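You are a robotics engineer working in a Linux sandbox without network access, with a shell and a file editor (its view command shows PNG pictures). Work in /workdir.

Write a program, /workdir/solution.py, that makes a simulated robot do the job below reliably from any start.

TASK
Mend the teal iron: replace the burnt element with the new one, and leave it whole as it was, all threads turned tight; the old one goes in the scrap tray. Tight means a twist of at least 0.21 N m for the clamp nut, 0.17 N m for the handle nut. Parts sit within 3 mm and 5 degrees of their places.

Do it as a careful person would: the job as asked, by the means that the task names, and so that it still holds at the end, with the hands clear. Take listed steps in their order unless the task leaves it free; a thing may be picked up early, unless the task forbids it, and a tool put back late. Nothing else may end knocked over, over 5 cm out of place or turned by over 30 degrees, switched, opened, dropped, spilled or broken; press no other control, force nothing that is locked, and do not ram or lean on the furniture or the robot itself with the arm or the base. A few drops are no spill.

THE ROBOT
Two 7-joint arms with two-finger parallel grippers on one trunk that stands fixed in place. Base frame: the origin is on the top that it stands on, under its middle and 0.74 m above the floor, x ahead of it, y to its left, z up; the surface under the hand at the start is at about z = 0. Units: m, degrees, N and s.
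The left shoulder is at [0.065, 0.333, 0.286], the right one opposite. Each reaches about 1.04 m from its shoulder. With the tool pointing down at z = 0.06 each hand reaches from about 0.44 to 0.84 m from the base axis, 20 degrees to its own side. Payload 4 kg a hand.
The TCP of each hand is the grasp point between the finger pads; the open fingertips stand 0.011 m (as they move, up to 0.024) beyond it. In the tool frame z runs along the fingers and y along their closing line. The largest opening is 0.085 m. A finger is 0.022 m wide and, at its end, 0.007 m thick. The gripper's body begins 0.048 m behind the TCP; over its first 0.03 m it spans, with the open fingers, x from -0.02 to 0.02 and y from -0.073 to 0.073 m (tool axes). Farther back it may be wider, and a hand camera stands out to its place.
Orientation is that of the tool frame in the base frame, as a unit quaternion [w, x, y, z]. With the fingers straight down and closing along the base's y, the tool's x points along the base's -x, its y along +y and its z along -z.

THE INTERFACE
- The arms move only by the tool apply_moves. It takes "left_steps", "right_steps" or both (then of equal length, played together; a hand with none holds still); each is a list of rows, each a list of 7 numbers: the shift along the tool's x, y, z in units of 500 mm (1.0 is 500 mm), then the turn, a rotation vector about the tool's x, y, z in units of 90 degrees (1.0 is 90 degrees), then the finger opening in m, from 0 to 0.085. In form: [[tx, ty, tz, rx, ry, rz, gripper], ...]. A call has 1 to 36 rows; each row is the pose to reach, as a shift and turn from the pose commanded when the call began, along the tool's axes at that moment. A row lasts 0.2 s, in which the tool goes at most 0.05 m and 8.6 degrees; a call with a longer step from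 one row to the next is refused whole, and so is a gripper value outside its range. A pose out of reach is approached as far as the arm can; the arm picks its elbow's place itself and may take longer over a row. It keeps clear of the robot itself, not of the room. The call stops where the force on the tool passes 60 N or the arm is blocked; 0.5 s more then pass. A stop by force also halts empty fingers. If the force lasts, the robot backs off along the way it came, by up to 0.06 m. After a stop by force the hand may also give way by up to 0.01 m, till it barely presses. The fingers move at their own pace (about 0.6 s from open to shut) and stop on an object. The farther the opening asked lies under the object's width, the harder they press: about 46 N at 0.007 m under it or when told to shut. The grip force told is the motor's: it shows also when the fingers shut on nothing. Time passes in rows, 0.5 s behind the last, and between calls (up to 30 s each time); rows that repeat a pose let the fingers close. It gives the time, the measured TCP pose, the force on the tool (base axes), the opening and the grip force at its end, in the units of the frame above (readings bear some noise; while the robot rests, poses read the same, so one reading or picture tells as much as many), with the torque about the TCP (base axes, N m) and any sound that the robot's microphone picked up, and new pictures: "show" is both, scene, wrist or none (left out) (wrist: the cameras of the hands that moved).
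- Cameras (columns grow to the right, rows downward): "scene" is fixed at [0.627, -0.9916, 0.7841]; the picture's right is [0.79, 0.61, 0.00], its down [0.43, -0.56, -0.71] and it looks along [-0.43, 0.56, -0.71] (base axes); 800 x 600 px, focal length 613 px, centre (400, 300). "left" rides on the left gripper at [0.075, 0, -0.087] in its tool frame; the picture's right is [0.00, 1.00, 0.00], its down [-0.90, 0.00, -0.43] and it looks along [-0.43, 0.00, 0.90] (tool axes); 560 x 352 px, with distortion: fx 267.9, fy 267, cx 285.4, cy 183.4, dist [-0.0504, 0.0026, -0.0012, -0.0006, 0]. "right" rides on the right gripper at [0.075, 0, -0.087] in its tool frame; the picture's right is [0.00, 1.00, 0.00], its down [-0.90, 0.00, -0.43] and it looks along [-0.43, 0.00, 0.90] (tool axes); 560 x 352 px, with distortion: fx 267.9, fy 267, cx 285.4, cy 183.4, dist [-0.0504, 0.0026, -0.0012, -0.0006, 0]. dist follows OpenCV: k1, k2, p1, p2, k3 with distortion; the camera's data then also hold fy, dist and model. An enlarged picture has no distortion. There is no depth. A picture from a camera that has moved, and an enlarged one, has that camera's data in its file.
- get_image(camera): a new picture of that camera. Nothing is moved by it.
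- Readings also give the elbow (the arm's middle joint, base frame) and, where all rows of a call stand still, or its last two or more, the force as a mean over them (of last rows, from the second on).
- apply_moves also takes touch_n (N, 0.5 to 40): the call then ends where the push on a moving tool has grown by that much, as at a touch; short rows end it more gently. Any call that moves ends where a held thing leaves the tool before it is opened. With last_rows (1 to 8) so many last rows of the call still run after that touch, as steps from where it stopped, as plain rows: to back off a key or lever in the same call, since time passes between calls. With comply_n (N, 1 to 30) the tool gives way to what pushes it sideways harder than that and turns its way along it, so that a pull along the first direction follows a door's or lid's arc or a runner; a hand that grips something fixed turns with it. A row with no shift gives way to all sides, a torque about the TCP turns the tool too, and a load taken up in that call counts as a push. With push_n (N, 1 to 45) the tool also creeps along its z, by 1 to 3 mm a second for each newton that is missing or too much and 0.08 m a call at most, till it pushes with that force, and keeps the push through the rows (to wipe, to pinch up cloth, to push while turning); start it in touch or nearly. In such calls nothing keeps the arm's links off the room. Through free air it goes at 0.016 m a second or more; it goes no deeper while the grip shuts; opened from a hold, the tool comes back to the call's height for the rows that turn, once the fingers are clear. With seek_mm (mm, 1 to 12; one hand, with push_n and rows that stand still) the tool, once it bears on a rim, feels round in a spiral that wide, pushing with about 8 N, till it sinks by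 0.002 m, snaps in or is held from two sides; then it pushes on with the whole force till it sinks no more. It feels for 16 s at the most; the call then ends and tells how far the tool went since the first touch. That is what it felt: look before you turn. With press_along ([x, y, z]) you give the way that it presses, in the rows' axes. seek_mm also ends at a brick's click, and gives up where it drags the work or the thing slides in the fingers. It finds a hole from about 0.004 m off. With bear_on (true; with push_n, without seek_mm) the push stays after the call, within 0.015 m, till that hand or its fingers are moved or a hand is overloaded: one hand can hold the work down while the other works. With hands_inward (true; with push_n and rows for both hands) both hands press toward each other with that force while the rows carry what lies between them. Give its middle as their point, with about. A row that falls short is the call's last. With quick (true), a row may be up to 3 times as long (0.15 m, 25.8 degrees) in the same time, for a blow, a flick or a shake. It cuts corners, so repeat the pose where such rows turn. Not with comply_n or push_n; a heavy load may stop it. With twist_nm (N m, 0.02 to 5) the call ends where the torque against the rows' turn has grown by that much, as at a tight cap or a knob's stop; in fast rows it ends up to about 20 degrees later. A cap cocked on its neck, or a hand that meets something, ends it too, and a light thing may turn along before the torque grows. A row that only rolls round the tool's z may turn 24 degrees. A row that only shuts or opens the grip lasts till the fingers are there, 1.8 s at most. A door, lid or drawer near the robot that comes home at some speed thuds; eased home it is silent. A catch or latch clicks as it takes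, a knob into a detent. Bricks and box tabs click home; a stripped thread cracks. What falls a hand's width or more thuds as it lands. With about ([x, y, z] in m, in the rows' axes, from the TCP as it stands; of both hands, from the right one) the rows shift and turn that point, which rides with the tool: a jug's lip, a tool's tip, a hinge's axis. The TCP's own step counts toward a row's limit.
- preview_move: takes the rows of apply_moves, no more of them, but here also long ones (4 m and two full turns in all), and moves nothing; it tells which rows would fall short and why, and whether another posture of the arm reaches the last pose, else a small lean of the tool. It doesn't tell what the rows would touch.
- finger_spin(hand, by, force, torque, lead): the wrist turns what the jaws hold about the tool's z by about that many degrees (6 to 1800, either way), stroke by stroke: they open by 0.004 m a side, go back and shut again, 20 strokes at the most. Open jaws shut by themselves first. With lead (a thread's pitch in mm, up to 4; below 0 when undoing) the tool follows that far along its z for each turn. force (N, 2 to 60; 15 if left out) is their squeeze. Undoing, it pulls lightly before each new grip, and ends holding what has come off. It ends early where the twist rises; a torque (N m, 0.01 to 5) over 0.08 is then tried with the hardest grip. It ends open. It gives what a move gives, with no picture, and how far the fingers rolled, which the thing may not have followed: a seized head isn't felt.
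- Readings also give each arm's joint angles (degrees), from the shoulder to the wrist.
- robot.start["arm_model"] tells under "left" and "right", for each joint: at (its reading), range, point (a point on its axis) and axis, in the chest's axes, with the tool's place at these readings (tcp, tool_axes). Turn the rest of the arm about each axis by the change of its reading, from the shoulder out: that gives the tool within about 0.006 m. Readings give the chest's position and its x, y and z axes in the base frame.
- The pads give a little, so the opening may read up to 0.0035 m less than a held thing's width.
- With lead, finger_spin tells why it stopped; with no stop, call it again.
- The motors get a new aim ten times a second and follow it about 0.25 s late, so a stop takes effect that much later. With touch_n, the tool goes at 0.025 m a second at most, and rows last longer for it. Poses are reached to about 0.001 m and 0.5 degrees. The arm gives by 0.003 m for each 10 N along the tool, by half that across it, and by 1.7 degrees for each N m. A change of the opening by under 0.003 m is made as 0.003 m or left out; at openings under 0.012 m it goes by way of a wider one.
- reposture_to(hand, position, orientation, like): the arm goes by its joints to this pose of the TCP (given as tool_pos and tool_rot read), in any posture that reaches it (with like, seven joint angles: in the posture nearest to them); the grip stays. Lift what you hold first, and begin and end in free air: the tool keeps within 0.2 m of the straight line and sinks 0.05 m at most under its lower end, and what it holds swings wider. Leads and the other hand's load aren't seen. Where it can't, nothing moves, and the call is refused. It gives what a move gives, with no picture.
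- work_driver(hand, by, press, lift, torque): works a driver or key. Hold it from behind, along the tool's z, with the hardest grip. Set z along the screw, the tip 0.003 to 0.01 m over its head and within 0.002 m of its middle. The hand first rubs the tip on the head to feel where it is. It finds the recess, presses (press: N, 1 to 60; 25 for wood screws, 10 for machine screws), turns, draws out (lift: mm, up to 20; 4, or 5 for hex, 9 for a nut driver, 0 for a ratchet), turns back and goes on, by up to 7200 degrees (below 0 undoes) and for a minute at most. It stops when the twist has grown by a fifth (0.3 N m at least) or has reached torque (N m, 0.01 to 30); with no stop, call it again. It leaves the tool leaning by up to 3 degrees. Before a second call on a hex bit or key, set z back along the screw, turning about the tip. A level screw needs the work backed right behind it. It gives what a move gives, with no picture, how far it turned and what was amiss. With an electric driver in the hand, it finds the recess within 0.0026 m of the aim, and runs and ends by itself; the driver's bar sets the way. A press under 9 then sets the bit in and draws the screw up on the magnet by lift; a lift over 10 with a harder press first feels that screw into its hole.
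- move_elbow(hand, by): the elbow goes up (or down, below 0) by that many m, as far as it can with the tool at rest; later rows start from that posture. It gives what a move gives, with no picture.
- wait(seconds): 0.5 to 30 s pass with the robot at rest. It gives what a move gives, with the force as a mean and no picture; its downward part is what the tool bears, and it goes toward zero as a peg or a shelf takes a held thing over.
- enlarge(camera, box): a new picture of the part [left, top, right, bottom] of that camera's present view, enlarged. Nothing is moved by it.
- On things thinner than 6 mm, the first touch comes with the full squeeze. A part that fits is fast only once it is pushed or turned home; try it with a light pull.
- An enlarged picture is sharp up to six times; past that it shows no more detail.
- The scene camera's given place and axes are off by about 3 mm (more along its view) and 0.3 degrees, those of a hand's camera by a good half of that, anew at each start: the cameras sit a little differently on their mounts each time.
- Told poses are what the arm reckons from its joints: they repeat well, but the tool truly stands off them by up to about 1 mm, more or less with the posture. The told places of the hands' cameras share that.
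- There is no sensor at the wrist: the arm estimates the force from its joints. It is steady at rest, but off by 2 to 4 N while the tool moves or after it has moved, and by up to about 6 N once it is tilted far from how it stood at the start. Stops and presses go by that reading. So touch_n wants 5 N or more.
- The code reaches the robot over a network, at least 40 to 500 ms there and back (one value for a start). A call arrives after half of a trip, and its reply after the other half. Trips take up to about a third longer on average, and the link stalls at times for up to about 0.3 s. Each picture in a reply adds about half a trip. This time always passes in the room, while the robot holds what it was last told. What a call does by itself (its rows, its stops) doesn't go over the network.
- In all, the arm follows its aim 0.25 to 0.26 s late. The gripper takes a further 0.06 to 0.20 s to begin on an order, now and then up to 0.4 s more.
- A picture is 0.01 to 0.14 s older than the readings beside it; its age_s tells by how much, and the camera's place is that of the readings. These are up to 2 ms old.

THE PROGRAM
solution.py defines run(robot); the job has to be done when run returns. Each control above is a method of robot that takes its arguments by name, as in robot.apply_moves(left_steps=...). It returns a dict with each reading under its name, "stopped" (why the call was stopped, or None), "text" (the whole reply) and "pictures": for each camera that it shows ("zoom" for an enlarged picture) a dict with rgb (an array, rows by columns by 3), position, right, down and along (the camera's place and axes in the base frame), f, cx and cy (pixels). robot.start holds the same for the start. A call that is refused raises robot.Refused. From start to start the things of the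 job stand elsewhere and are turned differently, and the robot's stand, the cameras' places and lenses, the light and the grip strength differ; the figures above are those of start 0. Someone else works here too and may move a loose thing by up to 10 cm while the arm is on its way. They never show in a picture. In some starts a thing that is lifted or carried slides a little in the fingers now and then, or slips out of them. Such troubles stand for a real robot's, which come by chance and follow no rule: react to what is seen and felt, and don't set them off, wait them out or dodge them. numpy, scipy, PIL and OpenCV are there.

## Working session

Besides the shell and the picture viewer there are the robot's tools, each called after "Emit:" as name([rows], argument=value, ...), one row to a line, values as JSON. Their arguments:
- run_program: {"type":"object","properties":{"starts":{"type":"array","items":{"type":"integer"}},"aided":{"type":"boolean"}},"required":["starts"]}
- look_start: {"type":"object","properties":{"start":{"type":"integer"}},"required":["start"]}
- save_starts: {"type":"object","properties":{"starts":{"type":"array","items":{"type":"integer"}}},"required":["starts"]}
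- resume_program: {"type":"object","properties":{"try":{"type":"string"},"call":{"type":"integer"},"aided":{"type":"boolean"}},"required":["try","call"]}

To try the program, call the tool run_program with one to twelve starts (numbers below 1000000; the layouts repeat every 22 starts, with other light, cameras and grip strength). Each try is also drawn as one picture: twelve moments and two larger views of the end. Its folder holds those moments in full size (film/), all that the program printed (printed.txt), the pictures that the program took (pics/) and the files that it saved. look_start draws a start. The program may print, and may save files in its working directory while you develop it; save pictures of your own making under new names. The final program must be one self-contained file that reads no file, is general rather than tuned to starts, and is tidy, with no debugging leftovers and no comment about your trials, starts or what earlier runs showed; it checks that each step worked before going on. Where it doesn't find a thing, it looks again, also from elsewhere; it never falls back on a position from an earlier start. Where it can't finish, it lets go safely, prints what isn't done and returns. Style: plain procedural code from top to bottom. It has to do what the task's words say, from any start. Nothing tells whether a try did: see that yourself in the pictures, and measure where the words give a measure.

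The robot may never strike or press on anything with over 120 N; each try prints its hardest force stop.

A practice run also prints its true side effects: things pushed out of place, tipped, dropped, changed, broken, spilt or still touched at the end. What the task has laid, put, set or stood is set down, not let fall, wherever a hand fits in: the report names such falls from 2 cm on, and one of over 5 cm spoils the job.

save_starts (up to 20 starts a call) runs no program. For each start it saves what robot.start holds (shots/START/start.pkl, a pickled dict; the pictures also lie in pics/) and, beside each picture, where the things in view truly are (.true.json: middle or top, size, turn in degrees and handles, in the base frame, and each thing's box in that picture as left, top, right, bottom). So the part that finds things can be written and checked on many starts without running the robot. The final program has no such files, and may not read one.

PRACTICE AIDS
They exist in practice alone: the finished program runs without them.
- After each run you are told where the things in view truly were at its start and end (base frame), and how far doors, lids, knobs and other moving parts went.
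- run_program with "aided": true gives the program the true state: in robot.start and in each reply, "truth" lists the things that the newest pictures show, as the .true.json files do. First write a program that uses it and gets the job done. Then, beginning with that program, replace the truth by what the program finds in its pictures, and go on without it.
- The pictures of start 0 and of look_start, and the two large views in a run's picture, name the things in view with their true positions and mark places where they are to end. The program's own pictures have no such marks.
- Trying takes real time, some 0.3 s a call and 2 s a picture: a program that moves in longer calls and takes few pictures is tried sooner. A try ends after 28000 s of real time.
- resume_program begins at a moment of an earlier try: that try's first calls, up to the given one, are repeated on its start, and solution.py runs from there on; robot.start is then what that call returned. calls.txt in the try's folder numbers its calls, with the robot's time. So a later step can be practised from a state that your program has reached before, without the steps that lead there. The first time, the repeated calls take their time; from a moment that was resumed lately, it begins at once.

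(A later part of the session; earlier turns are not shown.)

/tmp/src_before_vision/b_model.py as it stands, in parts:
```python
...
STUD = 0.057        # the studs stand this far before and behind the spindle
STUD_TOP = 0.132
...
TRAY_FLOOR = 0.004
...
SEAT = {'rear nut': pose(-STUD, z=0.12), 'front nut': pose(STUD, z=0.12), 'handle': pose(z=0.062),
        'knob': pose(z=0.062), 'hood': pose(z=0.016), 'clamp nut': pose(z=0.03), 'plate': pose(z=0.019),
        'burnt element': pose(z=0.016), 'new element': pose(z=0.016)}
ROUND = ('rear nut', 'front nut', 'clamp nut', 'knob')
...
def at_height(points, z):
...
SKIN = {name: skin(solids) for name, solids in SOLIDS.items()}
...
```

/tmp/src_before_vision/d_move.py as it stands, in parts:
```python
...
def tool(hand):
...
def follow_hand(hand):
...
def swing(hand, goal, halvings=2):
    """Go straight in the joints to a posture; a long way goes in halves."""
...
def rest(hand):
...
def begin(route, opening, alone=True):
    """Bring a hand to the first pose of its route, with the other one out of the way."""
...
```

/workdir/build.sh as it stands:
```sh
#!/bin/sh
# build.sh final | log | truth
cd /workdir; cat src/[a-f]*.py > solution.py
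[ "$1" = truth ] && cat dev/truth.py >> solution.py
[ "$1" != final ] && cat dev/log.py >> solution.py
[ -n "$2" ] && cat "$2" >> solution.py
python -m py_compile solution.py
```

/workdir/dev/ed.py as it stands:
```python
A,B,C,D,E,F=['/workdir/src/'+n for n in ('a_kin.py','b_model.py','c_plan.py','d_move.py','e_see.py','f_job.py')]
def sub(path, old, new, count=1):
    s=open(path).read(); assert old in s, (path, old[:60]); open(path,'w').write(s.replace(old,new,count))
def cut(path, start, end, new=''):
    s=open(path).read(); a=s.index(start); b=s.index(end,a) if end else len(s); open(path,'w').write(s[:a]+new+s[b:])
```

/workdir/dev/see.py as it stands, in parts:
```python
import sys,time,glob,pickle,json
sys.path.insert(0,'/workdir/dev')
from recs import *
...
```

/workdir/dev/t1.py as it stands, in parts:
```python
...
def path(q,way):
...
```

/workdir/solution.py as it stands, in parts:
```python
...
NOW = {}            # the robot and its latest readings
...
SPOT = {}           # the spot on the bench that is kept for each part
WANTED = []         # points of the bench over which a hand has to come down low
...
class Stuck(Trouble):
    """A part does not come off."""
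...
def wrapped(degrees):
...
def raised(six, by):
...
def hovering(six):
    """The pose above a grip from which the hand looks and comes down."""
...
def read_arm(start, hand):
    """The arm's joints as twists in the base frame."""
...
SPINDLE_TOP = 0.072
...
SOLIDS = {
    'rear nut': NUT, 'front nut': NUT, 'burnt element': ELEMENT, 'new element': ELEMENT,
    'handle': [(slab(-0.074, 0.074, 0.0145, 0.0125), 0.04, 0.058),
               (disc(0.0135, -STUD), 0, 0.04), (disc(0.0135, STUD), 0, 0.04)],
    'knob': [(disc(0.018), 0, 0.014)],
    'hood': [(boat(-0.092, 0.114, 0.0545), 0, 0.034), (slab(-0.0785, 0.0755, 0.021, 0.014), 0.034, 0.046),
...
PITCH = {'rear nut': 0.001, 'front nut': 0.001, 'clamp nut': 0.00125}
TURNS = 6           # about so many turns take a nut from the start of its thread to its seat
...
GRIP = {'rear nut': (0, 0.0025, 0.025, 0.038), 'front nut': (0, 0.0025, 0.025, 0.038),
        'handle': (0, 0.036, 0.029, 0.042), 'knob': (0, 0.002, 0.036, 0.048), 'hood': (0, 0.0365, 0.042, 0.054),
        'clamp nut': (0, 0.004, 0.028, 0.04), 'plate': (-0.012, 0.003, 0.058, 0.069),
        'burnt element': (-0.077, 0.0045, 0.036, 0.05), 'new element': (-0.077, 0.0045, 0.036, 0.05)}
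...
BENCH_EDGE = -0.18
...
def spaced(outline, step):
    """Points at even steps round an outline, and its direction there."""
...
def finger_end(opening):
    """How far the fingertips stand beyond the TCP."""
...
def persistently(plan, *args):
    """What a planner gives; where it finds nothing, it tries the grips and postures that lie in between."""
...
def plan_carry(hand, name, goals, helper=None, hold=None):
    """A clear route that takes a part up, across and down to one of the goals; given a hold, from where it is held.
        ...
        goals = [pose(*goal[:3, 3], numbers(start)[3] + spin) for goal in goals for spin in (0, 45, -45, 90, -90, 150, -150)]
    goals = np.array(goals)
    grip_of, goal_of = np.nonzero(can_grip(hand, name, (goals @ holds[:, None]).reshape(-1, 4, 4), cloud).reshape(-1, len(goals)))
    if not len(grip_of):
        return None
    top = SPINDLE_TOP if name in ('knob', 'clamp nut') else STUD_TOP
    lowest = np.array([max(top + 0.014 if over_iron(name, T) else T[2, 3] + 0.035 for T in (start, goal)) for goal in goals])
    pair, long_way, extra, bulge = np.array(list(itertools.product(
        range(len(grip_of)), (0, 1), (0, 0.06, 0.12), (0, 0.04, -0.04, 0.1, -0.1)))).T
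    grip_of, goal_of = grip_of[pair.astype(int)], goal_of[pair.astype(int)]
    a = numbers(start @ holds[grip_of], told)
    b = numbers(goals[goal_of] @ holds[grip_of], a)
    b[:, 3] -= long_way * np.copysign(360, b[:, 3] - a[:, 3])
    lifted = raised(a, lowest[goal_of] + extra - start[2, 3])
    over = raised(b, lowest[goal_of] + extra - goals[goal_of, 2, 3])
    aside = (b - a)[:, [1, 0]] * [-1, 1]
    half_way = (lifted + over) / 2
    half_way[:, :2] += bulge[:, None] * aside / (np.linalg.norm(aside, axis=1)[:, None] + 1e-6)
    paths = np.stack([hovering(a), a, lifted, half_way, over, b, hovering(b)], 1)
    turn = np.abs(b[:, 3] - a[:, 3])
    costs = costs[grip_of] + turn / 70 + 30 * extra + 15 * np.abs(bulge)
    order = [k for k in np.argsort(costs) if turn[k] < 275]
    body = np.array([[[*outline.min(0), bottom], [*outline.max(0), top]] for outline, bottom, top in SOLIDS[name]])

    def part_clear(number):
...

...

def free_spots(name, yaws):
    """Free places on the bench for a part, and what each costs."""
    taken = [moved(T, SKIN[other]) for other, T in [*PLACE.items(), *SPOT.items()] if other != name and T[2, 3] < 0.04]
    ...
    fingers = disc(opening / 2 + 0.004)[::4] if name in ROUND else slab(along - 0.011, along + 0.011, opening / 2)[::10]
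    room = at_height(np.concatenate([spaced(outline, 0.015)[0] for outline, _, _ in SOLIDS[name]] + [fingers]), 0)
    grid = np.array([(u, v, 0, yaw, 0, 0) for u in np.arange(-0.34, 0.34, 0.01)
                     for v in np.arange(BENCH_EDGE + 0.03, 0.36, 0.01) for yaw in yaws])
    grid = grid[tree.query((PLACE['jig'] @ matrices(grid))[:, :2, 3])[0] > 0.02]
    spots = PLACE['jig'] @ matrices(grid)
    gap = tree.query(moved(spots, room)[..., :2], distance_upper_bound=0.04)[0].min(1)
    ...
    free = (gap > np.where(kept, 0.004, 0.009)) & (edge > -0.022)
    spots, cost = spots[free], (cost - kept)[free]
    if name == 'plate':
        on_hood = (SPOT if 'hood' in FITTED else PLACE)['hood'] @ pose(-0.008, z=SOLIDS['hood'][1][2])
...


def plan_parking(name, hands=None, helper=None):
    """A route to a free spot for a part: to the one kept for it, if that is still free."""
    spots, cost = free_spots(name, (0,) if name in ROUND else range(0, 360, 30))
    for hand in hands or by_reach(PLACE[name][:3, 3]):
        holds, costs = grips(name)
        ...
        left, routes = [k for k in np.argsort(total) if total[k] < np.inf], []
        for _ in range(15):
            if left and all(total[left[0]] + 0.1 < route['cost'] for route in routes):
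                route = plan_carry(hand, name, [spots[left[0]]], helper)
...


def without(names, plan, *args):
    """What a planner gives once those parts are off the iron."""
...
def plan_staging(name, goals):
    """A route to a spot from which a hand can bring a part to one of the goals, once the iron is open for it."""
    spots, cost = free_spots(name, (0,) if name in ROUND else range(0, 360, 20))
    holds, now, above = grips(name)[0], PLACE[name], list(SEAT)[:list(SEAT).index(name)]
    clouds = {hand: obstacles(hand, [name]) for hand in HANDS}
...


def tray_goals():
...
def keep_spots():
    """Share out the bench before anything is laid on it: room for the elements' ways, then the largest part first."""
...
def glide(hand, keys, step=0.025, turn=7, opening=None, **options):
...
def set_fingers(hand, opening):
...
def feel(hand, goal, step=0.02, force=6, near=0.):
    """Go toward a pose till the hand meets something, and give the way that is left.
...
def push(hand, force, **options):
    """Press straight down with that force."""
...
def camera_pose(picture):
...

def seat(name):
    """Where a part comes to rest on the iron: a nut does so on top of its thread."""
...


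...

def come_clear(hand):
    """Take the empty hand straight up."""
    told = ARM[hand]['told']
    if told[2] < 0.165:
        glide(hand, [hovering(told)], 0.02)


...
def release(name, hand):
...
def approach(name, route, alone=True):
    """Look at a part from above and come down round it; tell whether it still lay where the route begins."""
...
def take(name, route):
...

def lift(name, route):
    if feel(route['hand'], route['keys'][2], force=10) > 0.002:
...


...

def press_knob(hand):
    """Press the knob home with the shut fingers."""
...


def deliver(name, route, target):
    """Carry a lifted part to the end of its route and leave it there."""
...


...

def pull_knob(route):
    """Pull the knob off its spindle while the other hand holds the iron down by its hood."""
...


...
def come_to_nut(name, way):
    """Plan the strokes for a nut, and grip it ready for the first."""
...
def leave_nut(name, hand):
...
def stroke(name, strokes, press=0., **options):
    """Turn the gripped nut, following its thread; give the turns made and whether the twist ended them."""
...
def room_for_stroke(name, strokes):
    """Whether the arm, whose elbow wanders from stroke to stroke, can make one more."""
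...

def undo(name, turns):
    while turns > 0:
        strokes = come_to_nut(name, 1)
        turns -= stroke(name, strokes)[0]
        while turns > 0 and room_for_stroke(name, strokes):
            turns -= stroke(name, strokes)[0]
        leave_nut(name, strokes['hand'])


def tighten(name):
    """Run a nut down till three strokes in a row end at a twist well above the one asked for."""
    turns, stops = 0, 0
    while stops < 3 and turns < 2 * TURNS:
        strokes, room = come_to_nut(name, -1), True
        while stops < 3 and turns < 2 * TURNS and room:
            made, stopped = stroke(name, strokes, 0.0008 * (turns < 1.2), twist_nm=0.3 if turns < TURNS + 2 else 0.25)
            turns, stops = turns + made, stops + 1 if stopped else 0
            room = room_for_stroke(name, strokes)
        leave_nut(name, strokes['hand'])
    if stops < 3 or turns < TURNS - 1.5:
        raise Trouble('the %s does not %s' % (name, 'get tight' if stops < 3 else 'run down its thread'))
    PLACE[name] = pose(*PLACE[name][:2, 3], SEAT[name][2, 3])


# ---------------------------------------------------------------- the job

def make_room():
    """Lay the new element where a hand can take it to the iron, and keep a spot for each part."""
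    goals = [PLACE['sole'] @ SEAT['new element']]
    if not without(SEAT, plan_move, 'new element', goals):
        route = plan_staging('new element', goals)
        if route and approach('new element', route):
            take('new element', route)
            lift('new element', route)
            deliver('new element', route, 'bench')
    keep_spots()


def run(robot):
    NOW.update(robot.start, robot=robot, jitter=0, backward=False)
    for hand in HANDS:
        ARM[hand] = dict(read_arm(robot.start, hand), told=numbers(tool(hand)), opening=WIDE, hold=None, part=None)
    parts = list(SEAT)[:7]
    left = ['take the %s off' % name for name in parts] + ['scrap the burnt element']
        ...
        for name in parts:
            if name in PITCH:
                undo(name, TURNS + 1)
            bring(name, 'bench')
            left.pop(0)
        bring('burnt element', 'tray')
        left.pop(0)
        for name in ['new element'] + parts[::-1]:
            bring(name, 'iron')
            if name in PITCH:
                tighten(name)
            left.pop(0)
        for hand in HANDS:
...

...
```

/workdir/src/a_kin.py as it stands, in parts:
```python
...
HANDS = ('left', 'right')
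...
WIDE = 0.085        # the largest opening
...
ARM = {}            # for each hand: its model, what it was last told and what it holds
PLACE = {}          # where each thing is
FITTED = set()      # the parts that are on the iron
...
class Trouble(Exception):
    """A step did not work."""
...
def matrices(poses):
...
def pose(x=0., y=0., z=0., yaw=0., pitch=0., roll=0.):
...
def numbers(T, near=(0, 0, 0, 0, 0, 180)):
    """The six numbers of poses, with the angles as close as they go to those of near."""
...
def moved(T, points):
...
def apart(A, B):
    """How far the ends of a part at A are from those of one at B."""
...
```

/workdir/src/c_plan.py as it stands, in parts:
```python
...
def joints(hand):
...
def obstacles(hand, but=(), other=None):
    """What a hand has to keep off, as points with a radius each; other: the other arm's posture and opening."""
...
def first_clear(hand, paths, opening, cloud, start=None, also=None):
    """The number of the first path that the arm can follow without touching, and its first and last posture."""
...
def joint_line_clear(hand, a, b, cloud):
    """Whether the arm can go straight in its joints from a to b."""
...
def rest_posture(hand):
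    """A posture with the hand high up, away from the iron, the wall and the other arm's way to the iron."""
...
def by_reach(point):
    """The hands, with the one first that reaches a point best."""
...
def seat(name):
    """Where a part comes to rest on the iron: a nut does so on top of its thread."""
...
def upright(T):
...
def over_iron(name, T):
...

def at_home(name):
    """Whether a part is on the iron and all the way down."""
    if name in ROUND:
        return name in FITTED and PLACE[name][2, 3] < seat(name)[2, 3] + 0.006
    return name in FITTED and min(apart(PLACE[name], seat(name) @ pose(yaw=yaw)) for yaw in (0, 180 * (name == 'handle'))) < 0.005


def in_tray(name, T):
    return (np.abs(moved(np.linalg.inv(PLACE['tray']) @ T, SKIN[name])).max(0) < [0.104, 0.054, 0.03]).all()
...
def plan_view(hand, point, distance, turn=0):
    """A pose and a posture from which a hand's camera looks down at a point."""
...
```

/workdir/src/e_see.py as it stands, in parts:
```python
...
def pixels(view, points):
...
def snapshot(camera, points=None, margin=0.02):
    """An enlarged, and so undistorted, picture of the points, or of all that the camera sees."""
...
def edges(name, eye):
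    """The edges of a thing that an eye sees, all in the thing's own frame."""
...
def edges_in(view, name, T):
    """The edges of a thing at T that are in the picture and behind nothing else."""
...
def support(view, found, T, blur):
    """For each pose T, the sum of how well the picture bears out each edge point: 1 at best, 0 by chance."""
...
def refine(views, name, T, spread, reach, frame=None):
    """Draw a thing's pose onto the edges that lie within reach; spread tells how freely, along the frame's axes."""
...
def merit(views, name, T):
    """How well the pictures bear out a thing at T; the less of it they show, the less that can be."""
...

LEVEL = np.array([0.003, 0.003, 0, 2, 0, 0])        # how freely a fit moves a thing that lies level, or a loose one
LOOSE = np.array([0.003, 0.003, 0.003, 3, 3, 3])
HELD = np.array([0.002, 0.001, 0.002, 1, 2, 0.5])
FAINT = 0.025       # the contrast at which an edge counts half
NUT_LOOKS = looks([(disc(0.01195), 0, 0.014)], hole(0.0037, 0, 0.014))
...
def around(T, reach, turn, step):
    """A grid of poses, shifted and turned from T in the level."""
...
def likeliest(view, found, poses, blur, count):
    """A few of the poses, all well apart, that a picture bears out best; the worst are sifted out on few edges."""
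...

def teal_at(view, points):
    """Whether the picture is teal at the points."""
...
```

```bash
cd /workdir && cat > /tmp/e2.py <<'E'
import sys; sys.path.insert(0,'/workdir/dev')
from ed import *
sub(E,'''LEVEL = np.array([0.003, 0.003, 0, 2, 0, 0])        # how freely a fit moves a thing that lies level, or a loose one
LOOSE = np.array([0.003, 0.003, 0.003, 3, 3, 3])
HELD = np.array([0.002, 0.001, 0.002, 1, 2, 0.5])
''','''# How freely a fit moves a thing that lies on the level, hangs level, lies askew or has slid in the fingers.
LEVEL = np.array([0.003, 0.003, 0, 2, 0, 0])
HANGING = np.array([0.003, 0.003, 0.002, 2, 0, 0])
ASKEW = np.array([0.005, 0.005, 0.005, 5, 5, 5])
SLID = np.array([0.002, 0.001, 0.002, 1, 2, 0.5])
''')
cut(E,'def teal_at(',None,'''def best_fit(views, name, poses):
    return max(((merit(views, name, T), T) for T in poses), key=lambda fit: fit[0], default=(0, None))


def fitted(view, name, T, reach=0.006, turn=4, spread=LEVEL):
    """The pose near T that fits a picture best, and how well."""
    step = max(reach / 6, 0.0005)
    starts = likeliest(view, edges_in(view, name, T), around(T, reach, turn * (name not in ROUND), step), step / 2, 2)
    spread = spread * [1, 1, 1, name not in ROUND, 1, 1]
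    return best_fit([view], name, [refine([view], name, start, spread, 2 * step) for start in starts] or [T])


def fitted_in_hand(view, name, T):
    """The same for a held part, which may have slid along the pads or swung between them."""
    level = best_fit([view], name, [fitted(view, name, pose(z=z) @ T, 0.003, 1, HANGING)[1] for z in (-0.002, 0, 0.002)])
    frame, slides = tool(view['camera']), np.arange(-0.012, 0.0121, 0.001)
    grid = np.stack(np.meshgrid(slides, [0], slides, [0], np.arange(-12, 13, 1.5), [0]), -1).reshape(-1, 6)
    starts = likeliest(view, edges_in(view, name, T), frame @ matrices(grid) @ np.linalg.inv(frame) @ T, 0.0006, 3)
    slid = best_fit([view], name, [refine([view], name, start, SLID, 0.002, frame) for start in starts])
    return slid if slid[0] > level[0] + 0.08 else level


def searched(view, name, T, reach, turn=180):
    """Some poses within reach of T, and lying as it does, at which a picture may show a thing."""
    found = edges(name, moved(np.linalg.inv(T), T[None, :3, 3] + [0, 0, 2])[0])
    step = 0.003 if name in ROUND else 0.005
    return likeliest(view, found, around(T, reach, turn * (name not in ROUND), step), step / 2, 4)


def teal_at(view, points):
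    """Whether the picture is teal at the points."""
    red, green, blue = np.moveaxis(cv2.GaussianBlur(view['rgb'].astype(np.float32), (0, 0), 1), -1, 0)
    teal = ((green > 1.25 * red + 4) & (blue > 0.6 * green) & (blue < 1.2 * green)).astype(np.uint8)
    return cv2.remap(teal, pixels(view, points).astype(np.float32), None, cv2.INTER_NEAREST) > 0


def iron_in(view):
    """The pose of the whole iron on its jig that a picture bears out best, and how well."""
    spots = np.stack(np.meshgrid(np.arange(-0.3, 0.95, 0.008), np.arange(-0.95, 0.95, 0.008), [0]), -1)[:, :, 0]
    bar, scored = at_height([[u, 0] for u in np.linspace(-0.04, 0.04, 5)], 0.113), []
    for yaw in range(0, 360, 8):
        some = spots[sum(teal_at(view, spots + point) for point in moved(pose(yaw=yaw), bar)) >= 4]
        for cell in np.unique(some // 0.2, axis=0):
            poses = matrices([[*spot, yaw, 0, 0] for spot in some[(some // 0.2 == cell).all(1)]])
            found = edges('iron', moved(np.linalg.inv(poses[0]), view['pose'][None, :3, 3])[0])[::4]
            scores = support(view, found, poses, 0.003) / len(found)
            scored.append((scores.max(), poses[scores.argmax()]))
    starts = [T for _, T in sorted(scored, key=lambda fit: -fit[0])[:6]]
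    return best_fit([view], 'iron', [refine([view], 'iron', T, LEVEL * 4, 0.008) for T in starts])


# ---------------------------------------------------------------- finding the things

def note(name, T):
    """Keep a thing's pose; the parts on the iron go along with its sole."""
    for part in FITTED if name == 'sole' else ():
        PLACE[part] = T @ np.linalg.inv(PLACE['sole']) @ PLACE[part]
    PLACE[name] = T


def close_up(hand, name, T):
    return snapshot(hand, moved(T, SKIN[name]))


def sighted(name, hand):
    """Look at a thing where it should be; tell whether it is there, and note just how it lies.

    A part that sits on both studs is placed best by them."""
    if name not in ROUND and at_home(name):
        PLACE[name] = seat(name)
        name = 'sole'
    view = close_up(hand, name, PLACE[name])
    score, T = fitted(view, name, PLACE[name], *((0.003, 1.5) if name == 'sole' else ()))
    if score < (0.2 if name == 'sole' else 0.36):
        return False
    note(name, T)
    return True


def check_hold(hand):
    """Look at how a part hangs in the fingers; tell whether it has slid there."""
    follow_hand(hand)
    name = ARM[hand]['part']
    if name in ROUND:
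        return False
    before = PLACE[name]
    score, T = fitted_in_hand(close_up(hand, name, before), name, before)
    if score > 0.36:
        PLACE[name], ARM[hand]['hold'] = T, np.linalg.inv(T) @ tool(hand)
    return score <= 0.36 or apart(before, T) > 0.0045


def element_clings(hand):
    """Whether the burnt element has come up with the plate."""
    name, rise = 'burnt element', PLACE['plate'][2, 3] - SEAT['plate'][2, 3]
    view = close_up(hand, name, PLACE[name])
    lying, lifted = (fitted(view, name, pose(z=z) @ PLACE[name], 0.003, 1, HANGING)[0] for z in (0, rise))
    return lifted > lying


def lookouts(point):
    """Points of the bench, first the one given, and a wide picture of each from above."""
    others = moved(PLACE['jig'], at_height([[0.16, 0], [-0.16, 0], [0, 0.14], [0.2, 0.2], [-0.2, 0.2], [0, -0.1]], 0))
    others = sorted(others, key=lambda other: np.linalg.norm(other - point))
    for count, spot in enumerate([point] * 3 + others):
        routes = (plan_view(hand, spot, distance, 120 * count) for distance in (0.4, 0.34, 0.48) for hand in by_reach(spot))
        route = next(filter(None, routes), None)
        if route:
            begin(route, WIDE)
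            yield spot, snapshot(route['hand'])


def resting(name, spot, thorough):
    """The ways in which a thing may lie at a spot: on the bench, or else up on something."""
    yaw = numbers(PLACE[name])[3]
    if name not in SEAT:
        return [pose(*spot[:2], 0, yaw)]
    ways = itertools.product((0, 90, 180) if name == 'handle' else (0,), (0, 0.02, 0.046, 0.075) if thorough else (0,))
    return [pose(*spot[:2], z - moved(pose(roll=roll), SKIN[name])[:, 2].min(), yaw, 0, roll) for roll, z in ways]


def settled(view, name, T):
    """The pose near T that fits a picture best, and how well: a level one, unless the thing clearly lies askew."""
    if name in SEAT and name != 'tray' and T[2, 3] < 0.003 and in_tray(name, T):
        T = pose(z=TRAY_FLOOR) @ T
    level = fitted(view, name, T)
    if name in ROUND or name not in SEAT:
        return level
    askew = best_fit([view], name, [refine([view], name, level[1], ASKEW, reach) for reach in (0.004, 0.009)])
    return askew if askew[0] > level[0] + 0.08 else level


def locate(name):
    """Search the bench for a thing; the longer that takes, the poorer a fit will do."""
    best = 0, None
    for count, (spot, view) in enumerate(lookouts(PLACE[name][:3, 3] * [1, 1, 0])):
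        fits = [settled(view, name, T) for way in resting(name, spot, count > 0) for T in searched(view, name, way, 0.16)]
        for _, T in sorted(fits, key=lambda fit: -fit[0])[:2]:
            best = max(best, settled(close_up(view['camera'], name, T), name, T), key=lambda fit: fit[0])
        if name in SEAT and np.linalg.norm((spot - PLACE['sole'][:3, 3])[:2]) < 0.1:
            score, T = fitted(close_up(view['camera'], name, seat(name)), name, seat(name), 0.003, 1.5, HANGING)
            best = max(best, (score + 0.12, T), key=lambda fit: fit[0])
        if best[0] > max(0.54 - 0.05 * count, 0.36):
            note(name, best[1])
            if name in SEAT:
                (FITTED.add if over_iron(name, best[1]) else FITTED.discard)(name)
            return
    raise Trouble('the %s is nowhere to be seen' % name)


def find_iron():
    """Look for the iron with every camera, and then as each wrist rolls round."""
    for camera, roll in [(camera, None) for camera in ('scene',) + HANDS] + list(itertools.product(HANDS, (-2.4, -0.8, 0.8, 2.4))):
        if roll:
            swing(camera, np.r_[joints(camera)[:6], roll])
        score, T = iron_in(snapshot(camera))
        if score > 0.41:
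            return T
    raise Trouble('the iron is nowhere to be seen')


def find_leaflet():
    """Look for the leaflet that stands between the iron and the wall."""
    guess, views, starts = PLACE['jig'] @ pose(0, 0.3), [], []
    for view in itertools.chain([snapshot('scene')], (view for _, view in lookouts(moved(guess, np.array([[0, -0.1, 0.12]]))[0]))):
        views.append(view)
        starts += searched(view, 'leaflet', guess, 0.16, 24)
        score, T = best_fit(views, 'leaflet', [refine(views, 'leaflet', T, LEVEL * 4, 0.008) for T in starts])
        if score > 0.5 - 0.04 * len(views):
            return T
    raise Trouble('the leaflet is nowhere to be seen')


def calibrate(hand):
    """Find how far a hand's camera sits from where it is told, by looking at the nuts as the wrist rolls."""
    top = PLACE['sole'] @ pose(z=STUD_TOP)
    options = [[numbers(top @ pose(0, 0, 0, yaw, lean, 180) @ pose(z=-0.09))] for lean in range(0, 55, 9) for yaw in range(0, 360, 20)]
    for _ in range(6):
        found = first_clear(hand, options, WIDE, obstacles(hand))
        if not found:
            break
        begin(dict(hand=hand, posture=found[1], keys=options[found[0]]), WIDE)
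        options, posture, sights = options[found[0] + 3:], joints(hand), []
        for roll in np.linspace(-2.5, 2.5, 6) * (1 if posture[6] < 0 else -1):
            q = np.r_[posture[:6], roll]
            if joint_line_clear(hand, joints(hand), q, obstacles(hand)):
                swing(hand, q)
                view = snapshot(hand, moved(top, at_height([[-STUD, 0], [STUD, 0]], 0)), 0.035)
                score, T = best_fit([view], 'nuts', [fitted(view, 'nuts', pose(z=z) @ PLACE['sole'], 0.012, 2, HANGING * 2)[1]
                                                     for z in (-0.004, 0, 0.004)])
                if score > 0.4:
                    sights.append((tool(hand)[:3, :3], T))
        if len(sights) > 2:
            terms = np.concatenate([np.c_[-turn, np.eye(3, 2)] for turn, _ in sights])
            seen = np.concatenate([T[:3, 3] for _, T in sights])
            answer = np.linalg.lstsq(terms, seen, rcond=None)[0]
            if np.abs(terms @ answer - seen).max() < 0.002:
                ARM[hand]['shift'] += answer[:3]
                note('sole', pose(*answer[3:], 0, np.mean([numbers(T, numbers(top))[3] for _, T in sights])))
                return
    raise Trouble('the %s camera gets no clear sight of the nuts' % hand)


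def survey():
    """Find the iron and all that stands round it."""
    PLACE['sole'] = PLACE['jig'] = PLACE['kits'] = PLACE['backdrop'] = find_iron()
    for name in list(SEAT)[:-1]:
        PLACE[name] = PLACE['sole'] @ SEAT[name]
        FITTED.add(name)
    for hand in HANDS:
        ARM[hand]['rest'] = rest_posture(hand)
    for hand in HANDS:
        rest(hand)
    PLACE['leaflet'] = find_leaflet()
    for hand in by_reach(PLACE['sole'][:3, 3])[::-1]:
        calibrate(hand)
    PLACE['jig'] = PLACE['kits'] = PLACE['backdrop'] = PLACE['sole']
    for name, along in (('tray', -0.2), ('new element', 0.2)):
        PLACE[name] = PLACE['jig'] @ pose(along)
        locate(name)
''')
sub(E,"    if name in SEAT and name != 'tray' and T[2, 3] < 0.003 and in_tray(name, T):","    if name in SEAT and T[2, 3] < 0.003 and in_tray(name, T):")
E
python /tmp/e2.py
```

```text
(no output)
```

```bash
cd /workdir && cat > /tmp/e3.py <<'E'
import sys; sys.path.insert(0,'/workdir/dev')
from ed import *
sub(E,'''            note(name, best[1])
            if name in SEAT:
                (FITTED.add if over_iron(name, best[1]) else FITTED.discard)(name)
            return
''','''            turned = name == 'handle' and best[1][:3, 0] @ PLACE[name][:3, 0] < 0
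            note(name, best[1] @ pose(yaw=180 * turned))
            if name in SEAT:
                (FITTED.add if over_iron(name, PLACE[name]) else FITTED.discard)(name)
            return
''')
cut(C,'def at_home(','def in_tray(','''def at_home(name):
    """Whether a part is on the iron and all the way down."""
    if name in ROUND:
        return name in FITTED and PLACE[name][2, 3] < seat(name)[2, 3] + 0.006
    return name in FITTED and apart(PLACE[name], seat(name)) < 0.005


''')
sub(C,'''    if name in ROUND:
        ways = itertools.product(np.arange(0, 360, 30)''','''    if name == 'handle' and not upright(PLACE[name]):
        ways = list(itertools.product((STUD, -STUD), (90, 270), np.array([60, 66, 73, 90, 120, 135, 150]) + 6 * abs(NOW['jitter'])))
        return np.array([pinching(*way) for way in ways]), np.zeros(len(ways))
    if name in ROUND:
        ways = itertools.product(np.arange(0, 360, 30)''')
with open(B,'a') as f: f.write('''

def pinching(along, spin, lean):
    """The tool's pose in the handle's frame as it pinches a leg from the side, to stand the handle up again."""
    return pose(along, 0, 0.017, spin, -lean, 180) @ pose(z=0.007 - finger_end(0.027))
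''')
sub(C,'''def free_spots(name, yaws):
    """Free places on the bench for a part, and what each costs."""''','''def lying(name, roll):
    """The pose of a part that rests on the bench, rolled over that far."""
    return pose(z=-moved(pose(roll=roll), SKIN[name])[:, 2].min(), roll=roll)


def free_spots(name, yaw_step=30, roll=0):
    """Free places on the bench for a part, and what each costs."""''')
sub(C,'''    room = at_height(np.concatenate([spaced(outline, 0.015)[0] for outline, _, _ in SOLIDS[name]] + [fingers]), 0)
    grid = np.array([(u, v, 0, yaw, 0, 0) for u in np.arange(-0.34, 0.34, 0.01)
                     for v in np.arange(BENCH_EDGE + 0.03, 0.36, 0.01) for yaw in yaws])''',
'''    room = at_height(np.concatenate([spaced(outline, 0.015)[0] for outline, _, _ in SOLIDS[name]] + [fingers]), 0)
    if roll:
        room = moved(lying(name, roll), SKIN[name][::8])
    grid = np.array([(u, v, 0, yaw, 0, 0) for u in np.arange(-0.34, 0.34, 0.01) for v in np.arange(BENCH_EDGE + 0.03, 0.36, 0.01)
                     for yaw in range(0, 1 if name in ROUND else 360, yaw_step)])''')
sub(C,"    spots, cost = spots[free], (cost - kept)[free]\n","    spots, cost = spots[free] @ lying(name, roll), (cost - kept)[free]\n")
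sub(C,'''def plan_parking(name, hands=None, helper=None):''','''def plan_parking(name, hands=None, helper=None, roll=0):''')
sub(C,"    spots, cost = free_spots(name, (0,) if name in ROUND else range(0, 360, 30))\n","    spots, cost = free_spots(name, roll=roll)\n")
sub(C,"    spots, cost = free_spots(name, (0,) if name in ROUND else range(0, 360, 20))\n","    spots, cost = free_spots(name, 20)\n")
sub(C,"        for _ in range(15):\n            if left and all","        for _ in range(15 if upright(PLACE[name]) else 60):\n            if left and all")
sub(C,"range(len(grip_of)), (0, 1), (0, 0.06, 0.12), (0, 0.04, -0.04, 0.1, -0.1)))).T","range(len(grip_of)), (0, 1), (0.012, 0, 0.06, 0.12), (0, 0.04, -0.04, 0.1, -0.1)))).T")
sub(C,"turn / 70 + 30 * extra + 15","turn / 70 + 30 * np.abs(extra - 0.012) + 15")
sub(E,'''    return [pose(*spot[:2], z - moved(pose(roll=roll), SKIN[name])[:, 2].min(), yaw, 0, roll) for roll, z in ways]''',
'''    return [pose(*spot[:2], z, yaw) @ lying(name, roll) for roll, z in ways]''')

cut(F,'def seat(name):','def come_clear(')
cut(F,'def lift(name, route):','def press_knob(','''def line_up(hand, goal):
    """Bring the held part to a pose exactly, as the arm falls a little short of what it is told."""
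    for _ in range(4):
        follow_hand(hand)
        told, now = ARM[hand]['told'], PLACE[ARM[hand]['part']]
        if apart(now, goal) > 0.0003:
            glide(hand, [numbers(goal @ np.linalg.inv(now) @ matrices(told), told)] * 2, 0.01)


def lift(name, route):
    if feel(route['hand'], route['keys'][2], force=10) > 0.002:
        raise Stuck('the %s does not come up' % name)
    FITTED.discard(name)


def part_plate(route):
    """Take the plate off the burnt element, which clings to it unless the fingertips bear on it."""
    hand, keys = route['hand'], route['keys']
    feel(hand, raised(keys[1], -0.009), 0.002, 5, near=0.009)
    take('plate', route)
    lower = tool(hand)[2, 3] - keys[1][2]
    keys[:] = raised(keys, lower)
    ARM[hand]['hold'] = route['hold'] = pose(z=lower) @ route['hold']
    glide(hand, [raised(keys[1], 0.022)])
    follow_hand(hand)
    if element_clings(hand):
        lay_down('plate', hand, keys[1])
        raise Trouble('the burnt element clings to the plate')
    lift('plate', route)


def lay_down(name, hand, goal):
    """Lower a part till it touches, and let go of it there."""
    left = feel(hand, raised(goal, 0.012)) or feel(hand, raised(goal, -0.008), 0.002, near=0.012)
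    if not 0 < left < 0.02:
        raise Trouble('the %s found no rest where it should' % name)
    release(name, hand)


def slide_on(name, hand):
    """Lower a part along the studs or the spindle till it is home, and let go of it there."""
    home = seat(name)
    if name in ROUND:
        home[:3, :3] = pose(yaw=numbers(PLACE[name])[3])[:3, :3]
    tips = SPINDLE_TOP if name in ('knob', 'clamp nut') else STUD_TOP
    line_up(hand, pose(z=tips + 0.006 - home[2, 3]) @ home)
    for seek in (2, 4, 0):
        follow_hand(hand)
        feel(hand, raised(ARM[hand]['told'], home[2, 3] - PLACE[name][2, 3] - 0.005), 0.003, near=0.008)
        follow_hand(hand)
        slid = PLACE[name][2, 3] - home[2, 3] > 0.003 and check_hold(hand)
        if PLACE[name][2, 3] - home[2, 3] < (0.0055 if name == 'knob' else 0.003):
            release(name, hand)
            PLACE[name] = home
            FITTED.add(name)
            return
        if slid or not seek:
            break
        push(hand, 8, seek_mm=seek)
    raise Trouble('the %s does not go home' % name)


''')
cut(F,'def deliver(','def pull_knob(','''def deliver(name, route):
    """Carry a lifted part to the end of its route and leave it there."""
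    hand, keys, goal = route['hand'], route['keys'], route['goal']
    glide(hand, keys[3:5])
    slid = check_hold(hand)
    if in_tray(name, goal):
        before = PLACE['tray']
        if not sighted('tray', hand) or apart(before, PLACE['tray']) > 0.005:
            raise Trouble('the tray is not where it was')
    if over_iron(name, goal):
        if slid:
            raise Trouble('the %s has slid in the fingers' % name)
        slide_on(name, hand)
        if name == 'knob':
            press_knob(hand)
        return come_clear(hand)
    down = numbers(goal @ ARM[hand]['hold'], keys[5]) if slid else keys[5]
    glide(hand, [raised(down, keys[4][2] - down[2])])
    lay_down(name, hand, down)
    PLACE[name] = goal
    come_clear(hand)
    if not sighted(name, hand):
        locate(name)


def set_down(hand):
    """Lay what a hand holds on a free spot, or back on the iron if it has not left the studs."""
    name = ARM[hand]['part']
    check_hold(hand)
    if name not in FITTED:
        spots, cost = free_spots(name)
        routes = (plan_carry(hand, name, [spots[k]], hold=ARM[hand]['hold']) for k in np.argsort(cost)[:400:8])
        route = next(filter(None, routes), None)
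        if route and not feel(hand, route['keys'][2], force=10):
            glide(hand, route['keys'][3:5])
    follow_hand(hand)
    feel(hand, raised(ARM[hand]['told'], -0.01 - PLACE[name][2, 3]), 0.004)
    release(name, hand)


def free_hands():
    """After trouble: lay down what is still held, and take both hands up."""
    for hand in HANDS * 2:
        try:
            if ARM[hand]['hold'] is not None:
                set_down(hand)
            elif ARM[hand]['opening'] == 0:
                set_fingers(hand, min(WIDE, NOW[hand + '_gripper_width'] + 0.012))
            come_clear(hand)
        except Trouble as trouble:
            print(trouble)


def attempt(name, route):
    """One go at moving a part along its route; if that fails, find out where the part is."""
    hand = route['hand']
    try:
        if over_iron(name, route['goal']):
            begin(dict(route, posture=route['last'], keys=route['keys'][6:]), GRIP[name][3])
            if not sighted('sole', hand):
                raise Trouble('the studs are not where they were')
        if 'helper' in route:
            pull_knob(route)
        elif not approach(name, route):
            return
        elif name == 'plate' and at_home(name) and 'burnt element' in FITTED:
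            part_plate(route)
        else:
            take(name, route)
            lift(name, route)
        deliver(name, route)
    except Trouble as trouble:
        print(trouble)
        free_hands()
        if in_tray(name, route['goal']):
            locate('tray')
        locate(name)
        if isinstance(trouble, Stuck) and name in PITCH:
            undo(name, 2)


def plan_route(name, target):
    if not upright(PLACE[name]):
        routes = (persistently(plan_parking, name, None, None, roll) for roll in (0, 90, -90))
        return next(filter(None, routes), None)
    if target == 'bench':
        return persistently(plan_knob) if name == 'knob' and at_home(name) else persistently(plan_parking, name)
    goals = tray_goals() if target == 'tray' else [seat(name)]
    return persistently(plan_move, name, goals) or plan_staging(name, goals)


def arrived(name, target):
    if target == 'bench':
        return name not in FITTED and upright(PLACE[name]) and PLACE[name][2, 3] < (0.05 if name == 'plate' else 0.003)
    return in_tray(name, PLACE[name]) if target == 'tray' else at_home(name)


def bring(name, target):
    """Bring a part to the bench, the tray or the iron, however many goes that takes."""
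    for _ in range(15):
        if arrived(name, target):
            return
        route = plan_route(name, target)
        if not route:
            raise Trouble('no way to bring the %s to the %s' % (name, target))
        attempt(name, route)
    raise Trouble('the %s is not on the %s' % (name, target))


''')
sub(F,'''    """Take the empty hand straight up."""
    told = ARM[hand]['told']
    if told[2] < 0.165:
        glide(hand, [hovering(told)], 0.02)
''','''    """Take the empty hand straight up; one that leans far is drawn back first."""
    told = ARM[hand]['told']
    if told[2] < 0.165:
        back = numbers(matrices(told) @ pose(z=-0.028 * (abs(told[4]) > 57)), told)
        glide(hand, [back, hovering(back)], 0.02)
''')
sub(F,'''    come_clear(hand)
    sighted('sole', hand)
''','''    come_clear(hand)
''')
cut(F,'def undo(','def run(','''def undo(name, turns):
    for _ in range(15):
        try:
            strokes, room = come_to_nut(name, 1), True
            while turns > 0 and room:
                turns -= stroke(name, strokes)[0]
                room = room_for_stroke(name, strokes)
            leave_nut(name, strokes['hand'])
        except Trouble as trouble:
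            print(trouble)
            free_hands()
        if turns <= 0:
            return
    raise Trouble('the %s cannot be undone' % name)


def tighten(name):
    """Run a nut down till three strokes in a row end at a twist well above the one asked for; tell whether it did."""
    turns, stops = 0, 0
    for _ in range(15):
        try:
            strokes, room = come_to_nut(name, -1), True
            while stops < 3 and turns < 2 * TURNS and room:
                made, stopped = stroke(name, strokes, 0.0008 * (turns < 1.2), twist_nm=0.3 if turns < TURNS + 2 else 0.25)
                turns, stops = turns + made, stops + 1 if stopped else 0
                room = room_for_stroke(name, strokes)
            leave_nut(name, strokes['hand'])
        except Trouble as trouble:
            print(trouble)
            free_hands()
        if stops >= 3 or turns >= 2 * TURNS:
            break
    return stops >= 3 and turns > TURNS - 1.5


def unscrew(name):
    undo(name, TURNS + 1)
    bring(name, 'bench')


def screw_on(name):
    """Put a nut on and turn it tight; one that has not found its thread is taken off and put on anew."""
    for _ in range(3):
        bring(name, 'iron')
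        if tighten(name):
            PLACE[name] = pose(*PLACE[name][:2, 3], SEAT[name][2, 3])
            return
        unscrew(name)
    raise Trouble('the %s does not run down its thread' % name)


# ---------------------------------------------------------------- the job

def make_room():
    """Lay the new element where a hand can take it to the iron, and keep a spot for each part."""
    goals = [PLACE['sole'] @ SEAT['new element']]
    for _ in range(4):
        route = not without(SEAT, plan_move, 'new element', goals) and plan_staging('new element', goals)
        if not route:
            break
        attempt('new element', route)
    keep_spots()


''')
sub(F,'''        ARM[hand] = dict(read_arm(robot.start, hand), told=numbers(tool(hand)), opening=WIDE, hold=None, part=None)
''','''        ARM[hand] = dict(read_arm(robot.start, hand), told=numbers(tool(hand)), opening=WIDE, hold=None, part=None,
                         mount=np.linalg.inv(tool(hand)) @ camera_pose(robot.start['pictures'][hand]), shift=np.zeros(3))
''')
sub(F,'''            if name in PITCH:
                undo(name, TURNS + 1)
            bring(name, 'bench')
''','''            if name in PITCH:
                unscrew(name)
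            else:
                bring(name, 'bench')
''')
sub(F,'''            bring(name, 'iron')
            if name in PITCH:
                tighten(name)
            left.pop(0)''','''            if name in PITCH:
                screw_on(name)
            else:
                bring(name, 'iron')
            left.pop(0)''')
E
python /tmp/e3.py
cat > dev/log.py <<'E'

# ---- development logging
import pickle, time, traceback, builtins
np.set_printoptions(precision=4, suppress=True, linewidth=220)
DEV = dict(n=0, pic=0, truth={}, ctx=[])
def log(*a):
    with open('log.txt', 'a') as f: builtins.print(*a, file=f)
def print(*a):
    log('>> PRINT', *a)
    if DEV.get('loud', 0) < 6 or str(a[0]).startswith(('Stopped', 'The iron')): DEV['loud'] = DEV.get('loud', 0) + 1; builtins.print(*a)
_command = command
def command(control, **k):
    try: r = _command(control, **k)
    except NOW['robot'].Refused as e: log('REFUSED', control, e); raise
    DEV['n'] += 1
    if control not in ('enlarge', 'get_image'):
        h = k.get('hand') or ('left' if 'left_steps' in k else 'right')
        ks = {a: (np.round(b).tolist() if a == 'like' else b) for a, b in k.items() if 'steps' not in a and a not in ('hand', 'position', 'orientation', 'press_along')}
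        extra = [l for l in r['text'].split('\n') if not l.startswith(('left_', 'right_', 'time', 'chest', 'stop', 'truth', 'left joints', 'right joints'))]
        s = numbers(tool(h))
        log(f"{DEV['n']} [{NOW['time']:.0f}] {h[0]} {control[:5]}{len(k.get(h + '_steps', []))} {ks or ''} p{NOW[h + '_tool_pos']} a{s[3:].round(1).tolist()} F{NOW[h + '_wrist_force']} T{NOW[h + '_ft_torque'][2]} w{NOW[h + '_gripper_width']} q{[round(x) for x in NOW[h + '_joint angles']]} {(r['stopped'] or '').replace('the force on the tool changed by as much as was asked', 'TOUCH').split('; the commanded')[0][11:130]} {str(extra or '')[:300]}")
    return r
_snapshot = snapshot
def snapshot(*a, **k):
    view = _snapshot(*a, **k); DEV['pic'] += 1
    kind, name = DEV['ctx'][-1] if DEV['ctx'] else ('none', '')
    rec = dict(kind=kind, name=name, view={k: v for k, v in view.items() if k in ('camera', 'pose', 'f', 'centre', 'size')}, png=cv2.imencode('.png', view['rgb'][..., ::-1])[1].tobytes(), n=DEV['n'], time=NOW['time'],
               place=dict(PLACE), fitted=set(FITTED), truth=NOW.get('truth'), tools={h: tool(h) for h in HANDS}, widths={h: NOW[h + '_gripper_width'] for h in HANDS},
               joints={h: joints(h) for h in HANDS}, holds={h: (ARM[h]['part'], ARM[h]['hold']) for h in HANDS}, shifts={h: ARM[h]['shift'].copy() for h in HANDS})
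    with open('records.pkl', 'ab') as f: pickle.dump(rec, f)
    return view
TN = {'rear nut': ('handle nut', 0, .007), 'front nut': ('handle nut', 0, .007), 'handle': ('iron handle', 0, .029), 'knob': ('heat knob', 0, .007), 'hood': ('iron hood', .004, .023),
      'clamp nut': ('clamp nut', 0, .0065), 'plate': ('pressure plate', .0105, .0055), 'burnt element': ('burnt element', .0025, .0115), 'new element': ('new element', .0025, .0115),
      'sole': ('soleplate', .011, .07), 'tray': ('scrap tray', 0, .004), 'leaflet': ('leaflet', 0, .133)}
def versus(name, T):
    n, du, dz = TN[name]; c = [t for t in NOW.get('truth') or [] if t['name'] == n]; p = moved(T, np.array([[du, 0, dz]]))[0]
    if not c: return ''
    t = min(c, key=lambda t: np.linalg.norm(t.get('centre', t.get('top')) - p))
    return 'err %s yaw %.1f tilt %s' % (((p - t.get('centre', t.get('top'))) * 1000).round(1), 0 if name in ROUND else wrapped(2 * (numbers(T)[3] - t['yaw'] - 90 * (name == 'tray'))) / 2, t.get('tilt'))
def six(T): return numbers(T, (0,) * 6).round(4)
def seeing(fn, result=None):
    f = globals()[fn]
    def g(*a, **k):
        name = a[0] if a and a[0] in TN else ARM[a[0]]['part'] if fn == 'check_hold' else 'burnt element' if fn == 'element_clings' else 'leaflet' if fn == 'find_leaflet' else 'sole'
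        before = PLACE.get(name); DEV['ctx'].append((fn, name)); DEV['scores'] = []; t = time.process_time()
        try: r = f(*a, **k)
        finally: DEV['ctx'].pop()
        T = r if isinstance(r, np.ndarray) else PLACE[name]
        log(f"@@ {fn} {name} #{DEV['pic']} {time.process_time() - t:.0f}s", '' if T is r else r, 'scores', DEV['scores'][-12:], six(T), '' if before is None else 'moved %.1f' % (1000 * apart(before, T)), versus(name, T),
            *(['sole', versus('sole', PLACE['sole'])] if fn == 'sighted' and name not in ROUND and at_home(name) else []), *([ARM[a[0]]['shift'] * 1000] if fn == 'calibrate' else []))
        return r
    globals()[fn] = g
for _n in ('sighted', 'check_hold', 'element_clings', 'locate', 'find_iron', 'find_leaflet', 'calibrate'): seeing(_n)
_best_fit = best_fit
def best_fit(*a):
    r = _best_fit(*a); DEV['scores'].append(round(float(r[0]), 2)); return r
def traced(name):
    f = globals()[name]
    def g(*a, **k):
        t = time.process_time(); log(f"## [{NOW['time']:.0f}] {name}", *[x for x in a if isinstance(x, (str, int, float))])
        if name in ('attempt', 'unscrew', 'screw_on', 'tighten', 'free_hands'):
            with open('states.pkl', 'ab') as o: pickle.dump(dict(n=DEV['n'], name=name, args=[x for x in a if isinstance(x, str)], PLACE=PLACE, FITTED=FITTED, SPOT=SPOT, WANTED=WANTED, ARM=ARM, NOW={k: v for k, v in NOW.items() if k not in ('robot', 'pictures')}), o)
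        r = f(*a, **k)
        if name.startswith(('plan', 'twist', 'keep', 'element', 'persist', 'tighten')): log('   ->', f'{time.process_time() - t:.1f}s', {a: (np.round(b, 3).tolist() if a != 'keys' else np.round(np.array(b)[[1, 5] if len(b) > 6 else [0]], 3).tolist()) for a, b in r.items() if a in ('keys', 'lean', 'cost')} if isinstance(r, dict) else r)
        return r
    globals()[name] = g
for _n in ('bring', 'attempt', 'plan_route', 'unscrew', 'screw_on', 'undo', 'tighten', 'press_knob', 'come_to_nut', 'part_plate', 'pull_knob', 'slide_on', 'lay_down', 'free_hands', 'keep_spots', 'lift', 'approach'): traced(_n)
_run = run
def run(robot):
    pickle.dump({k: v for k, v in robot.start.items()}, open('start.pkl', 'wb'))
    try: _run(robot)
    except Exception: log(traceback.format_exc()); builtins.print(traceback.format_exc()[-600:])
E
cat > /tmp/x1.py <<'E'
def make_room(): raise Trouble('survey only')
E
./build.sh log /tmp/x1.py; python -m pyflakes solution.py 2>/dev/null | head
```

```text
(no output)
```

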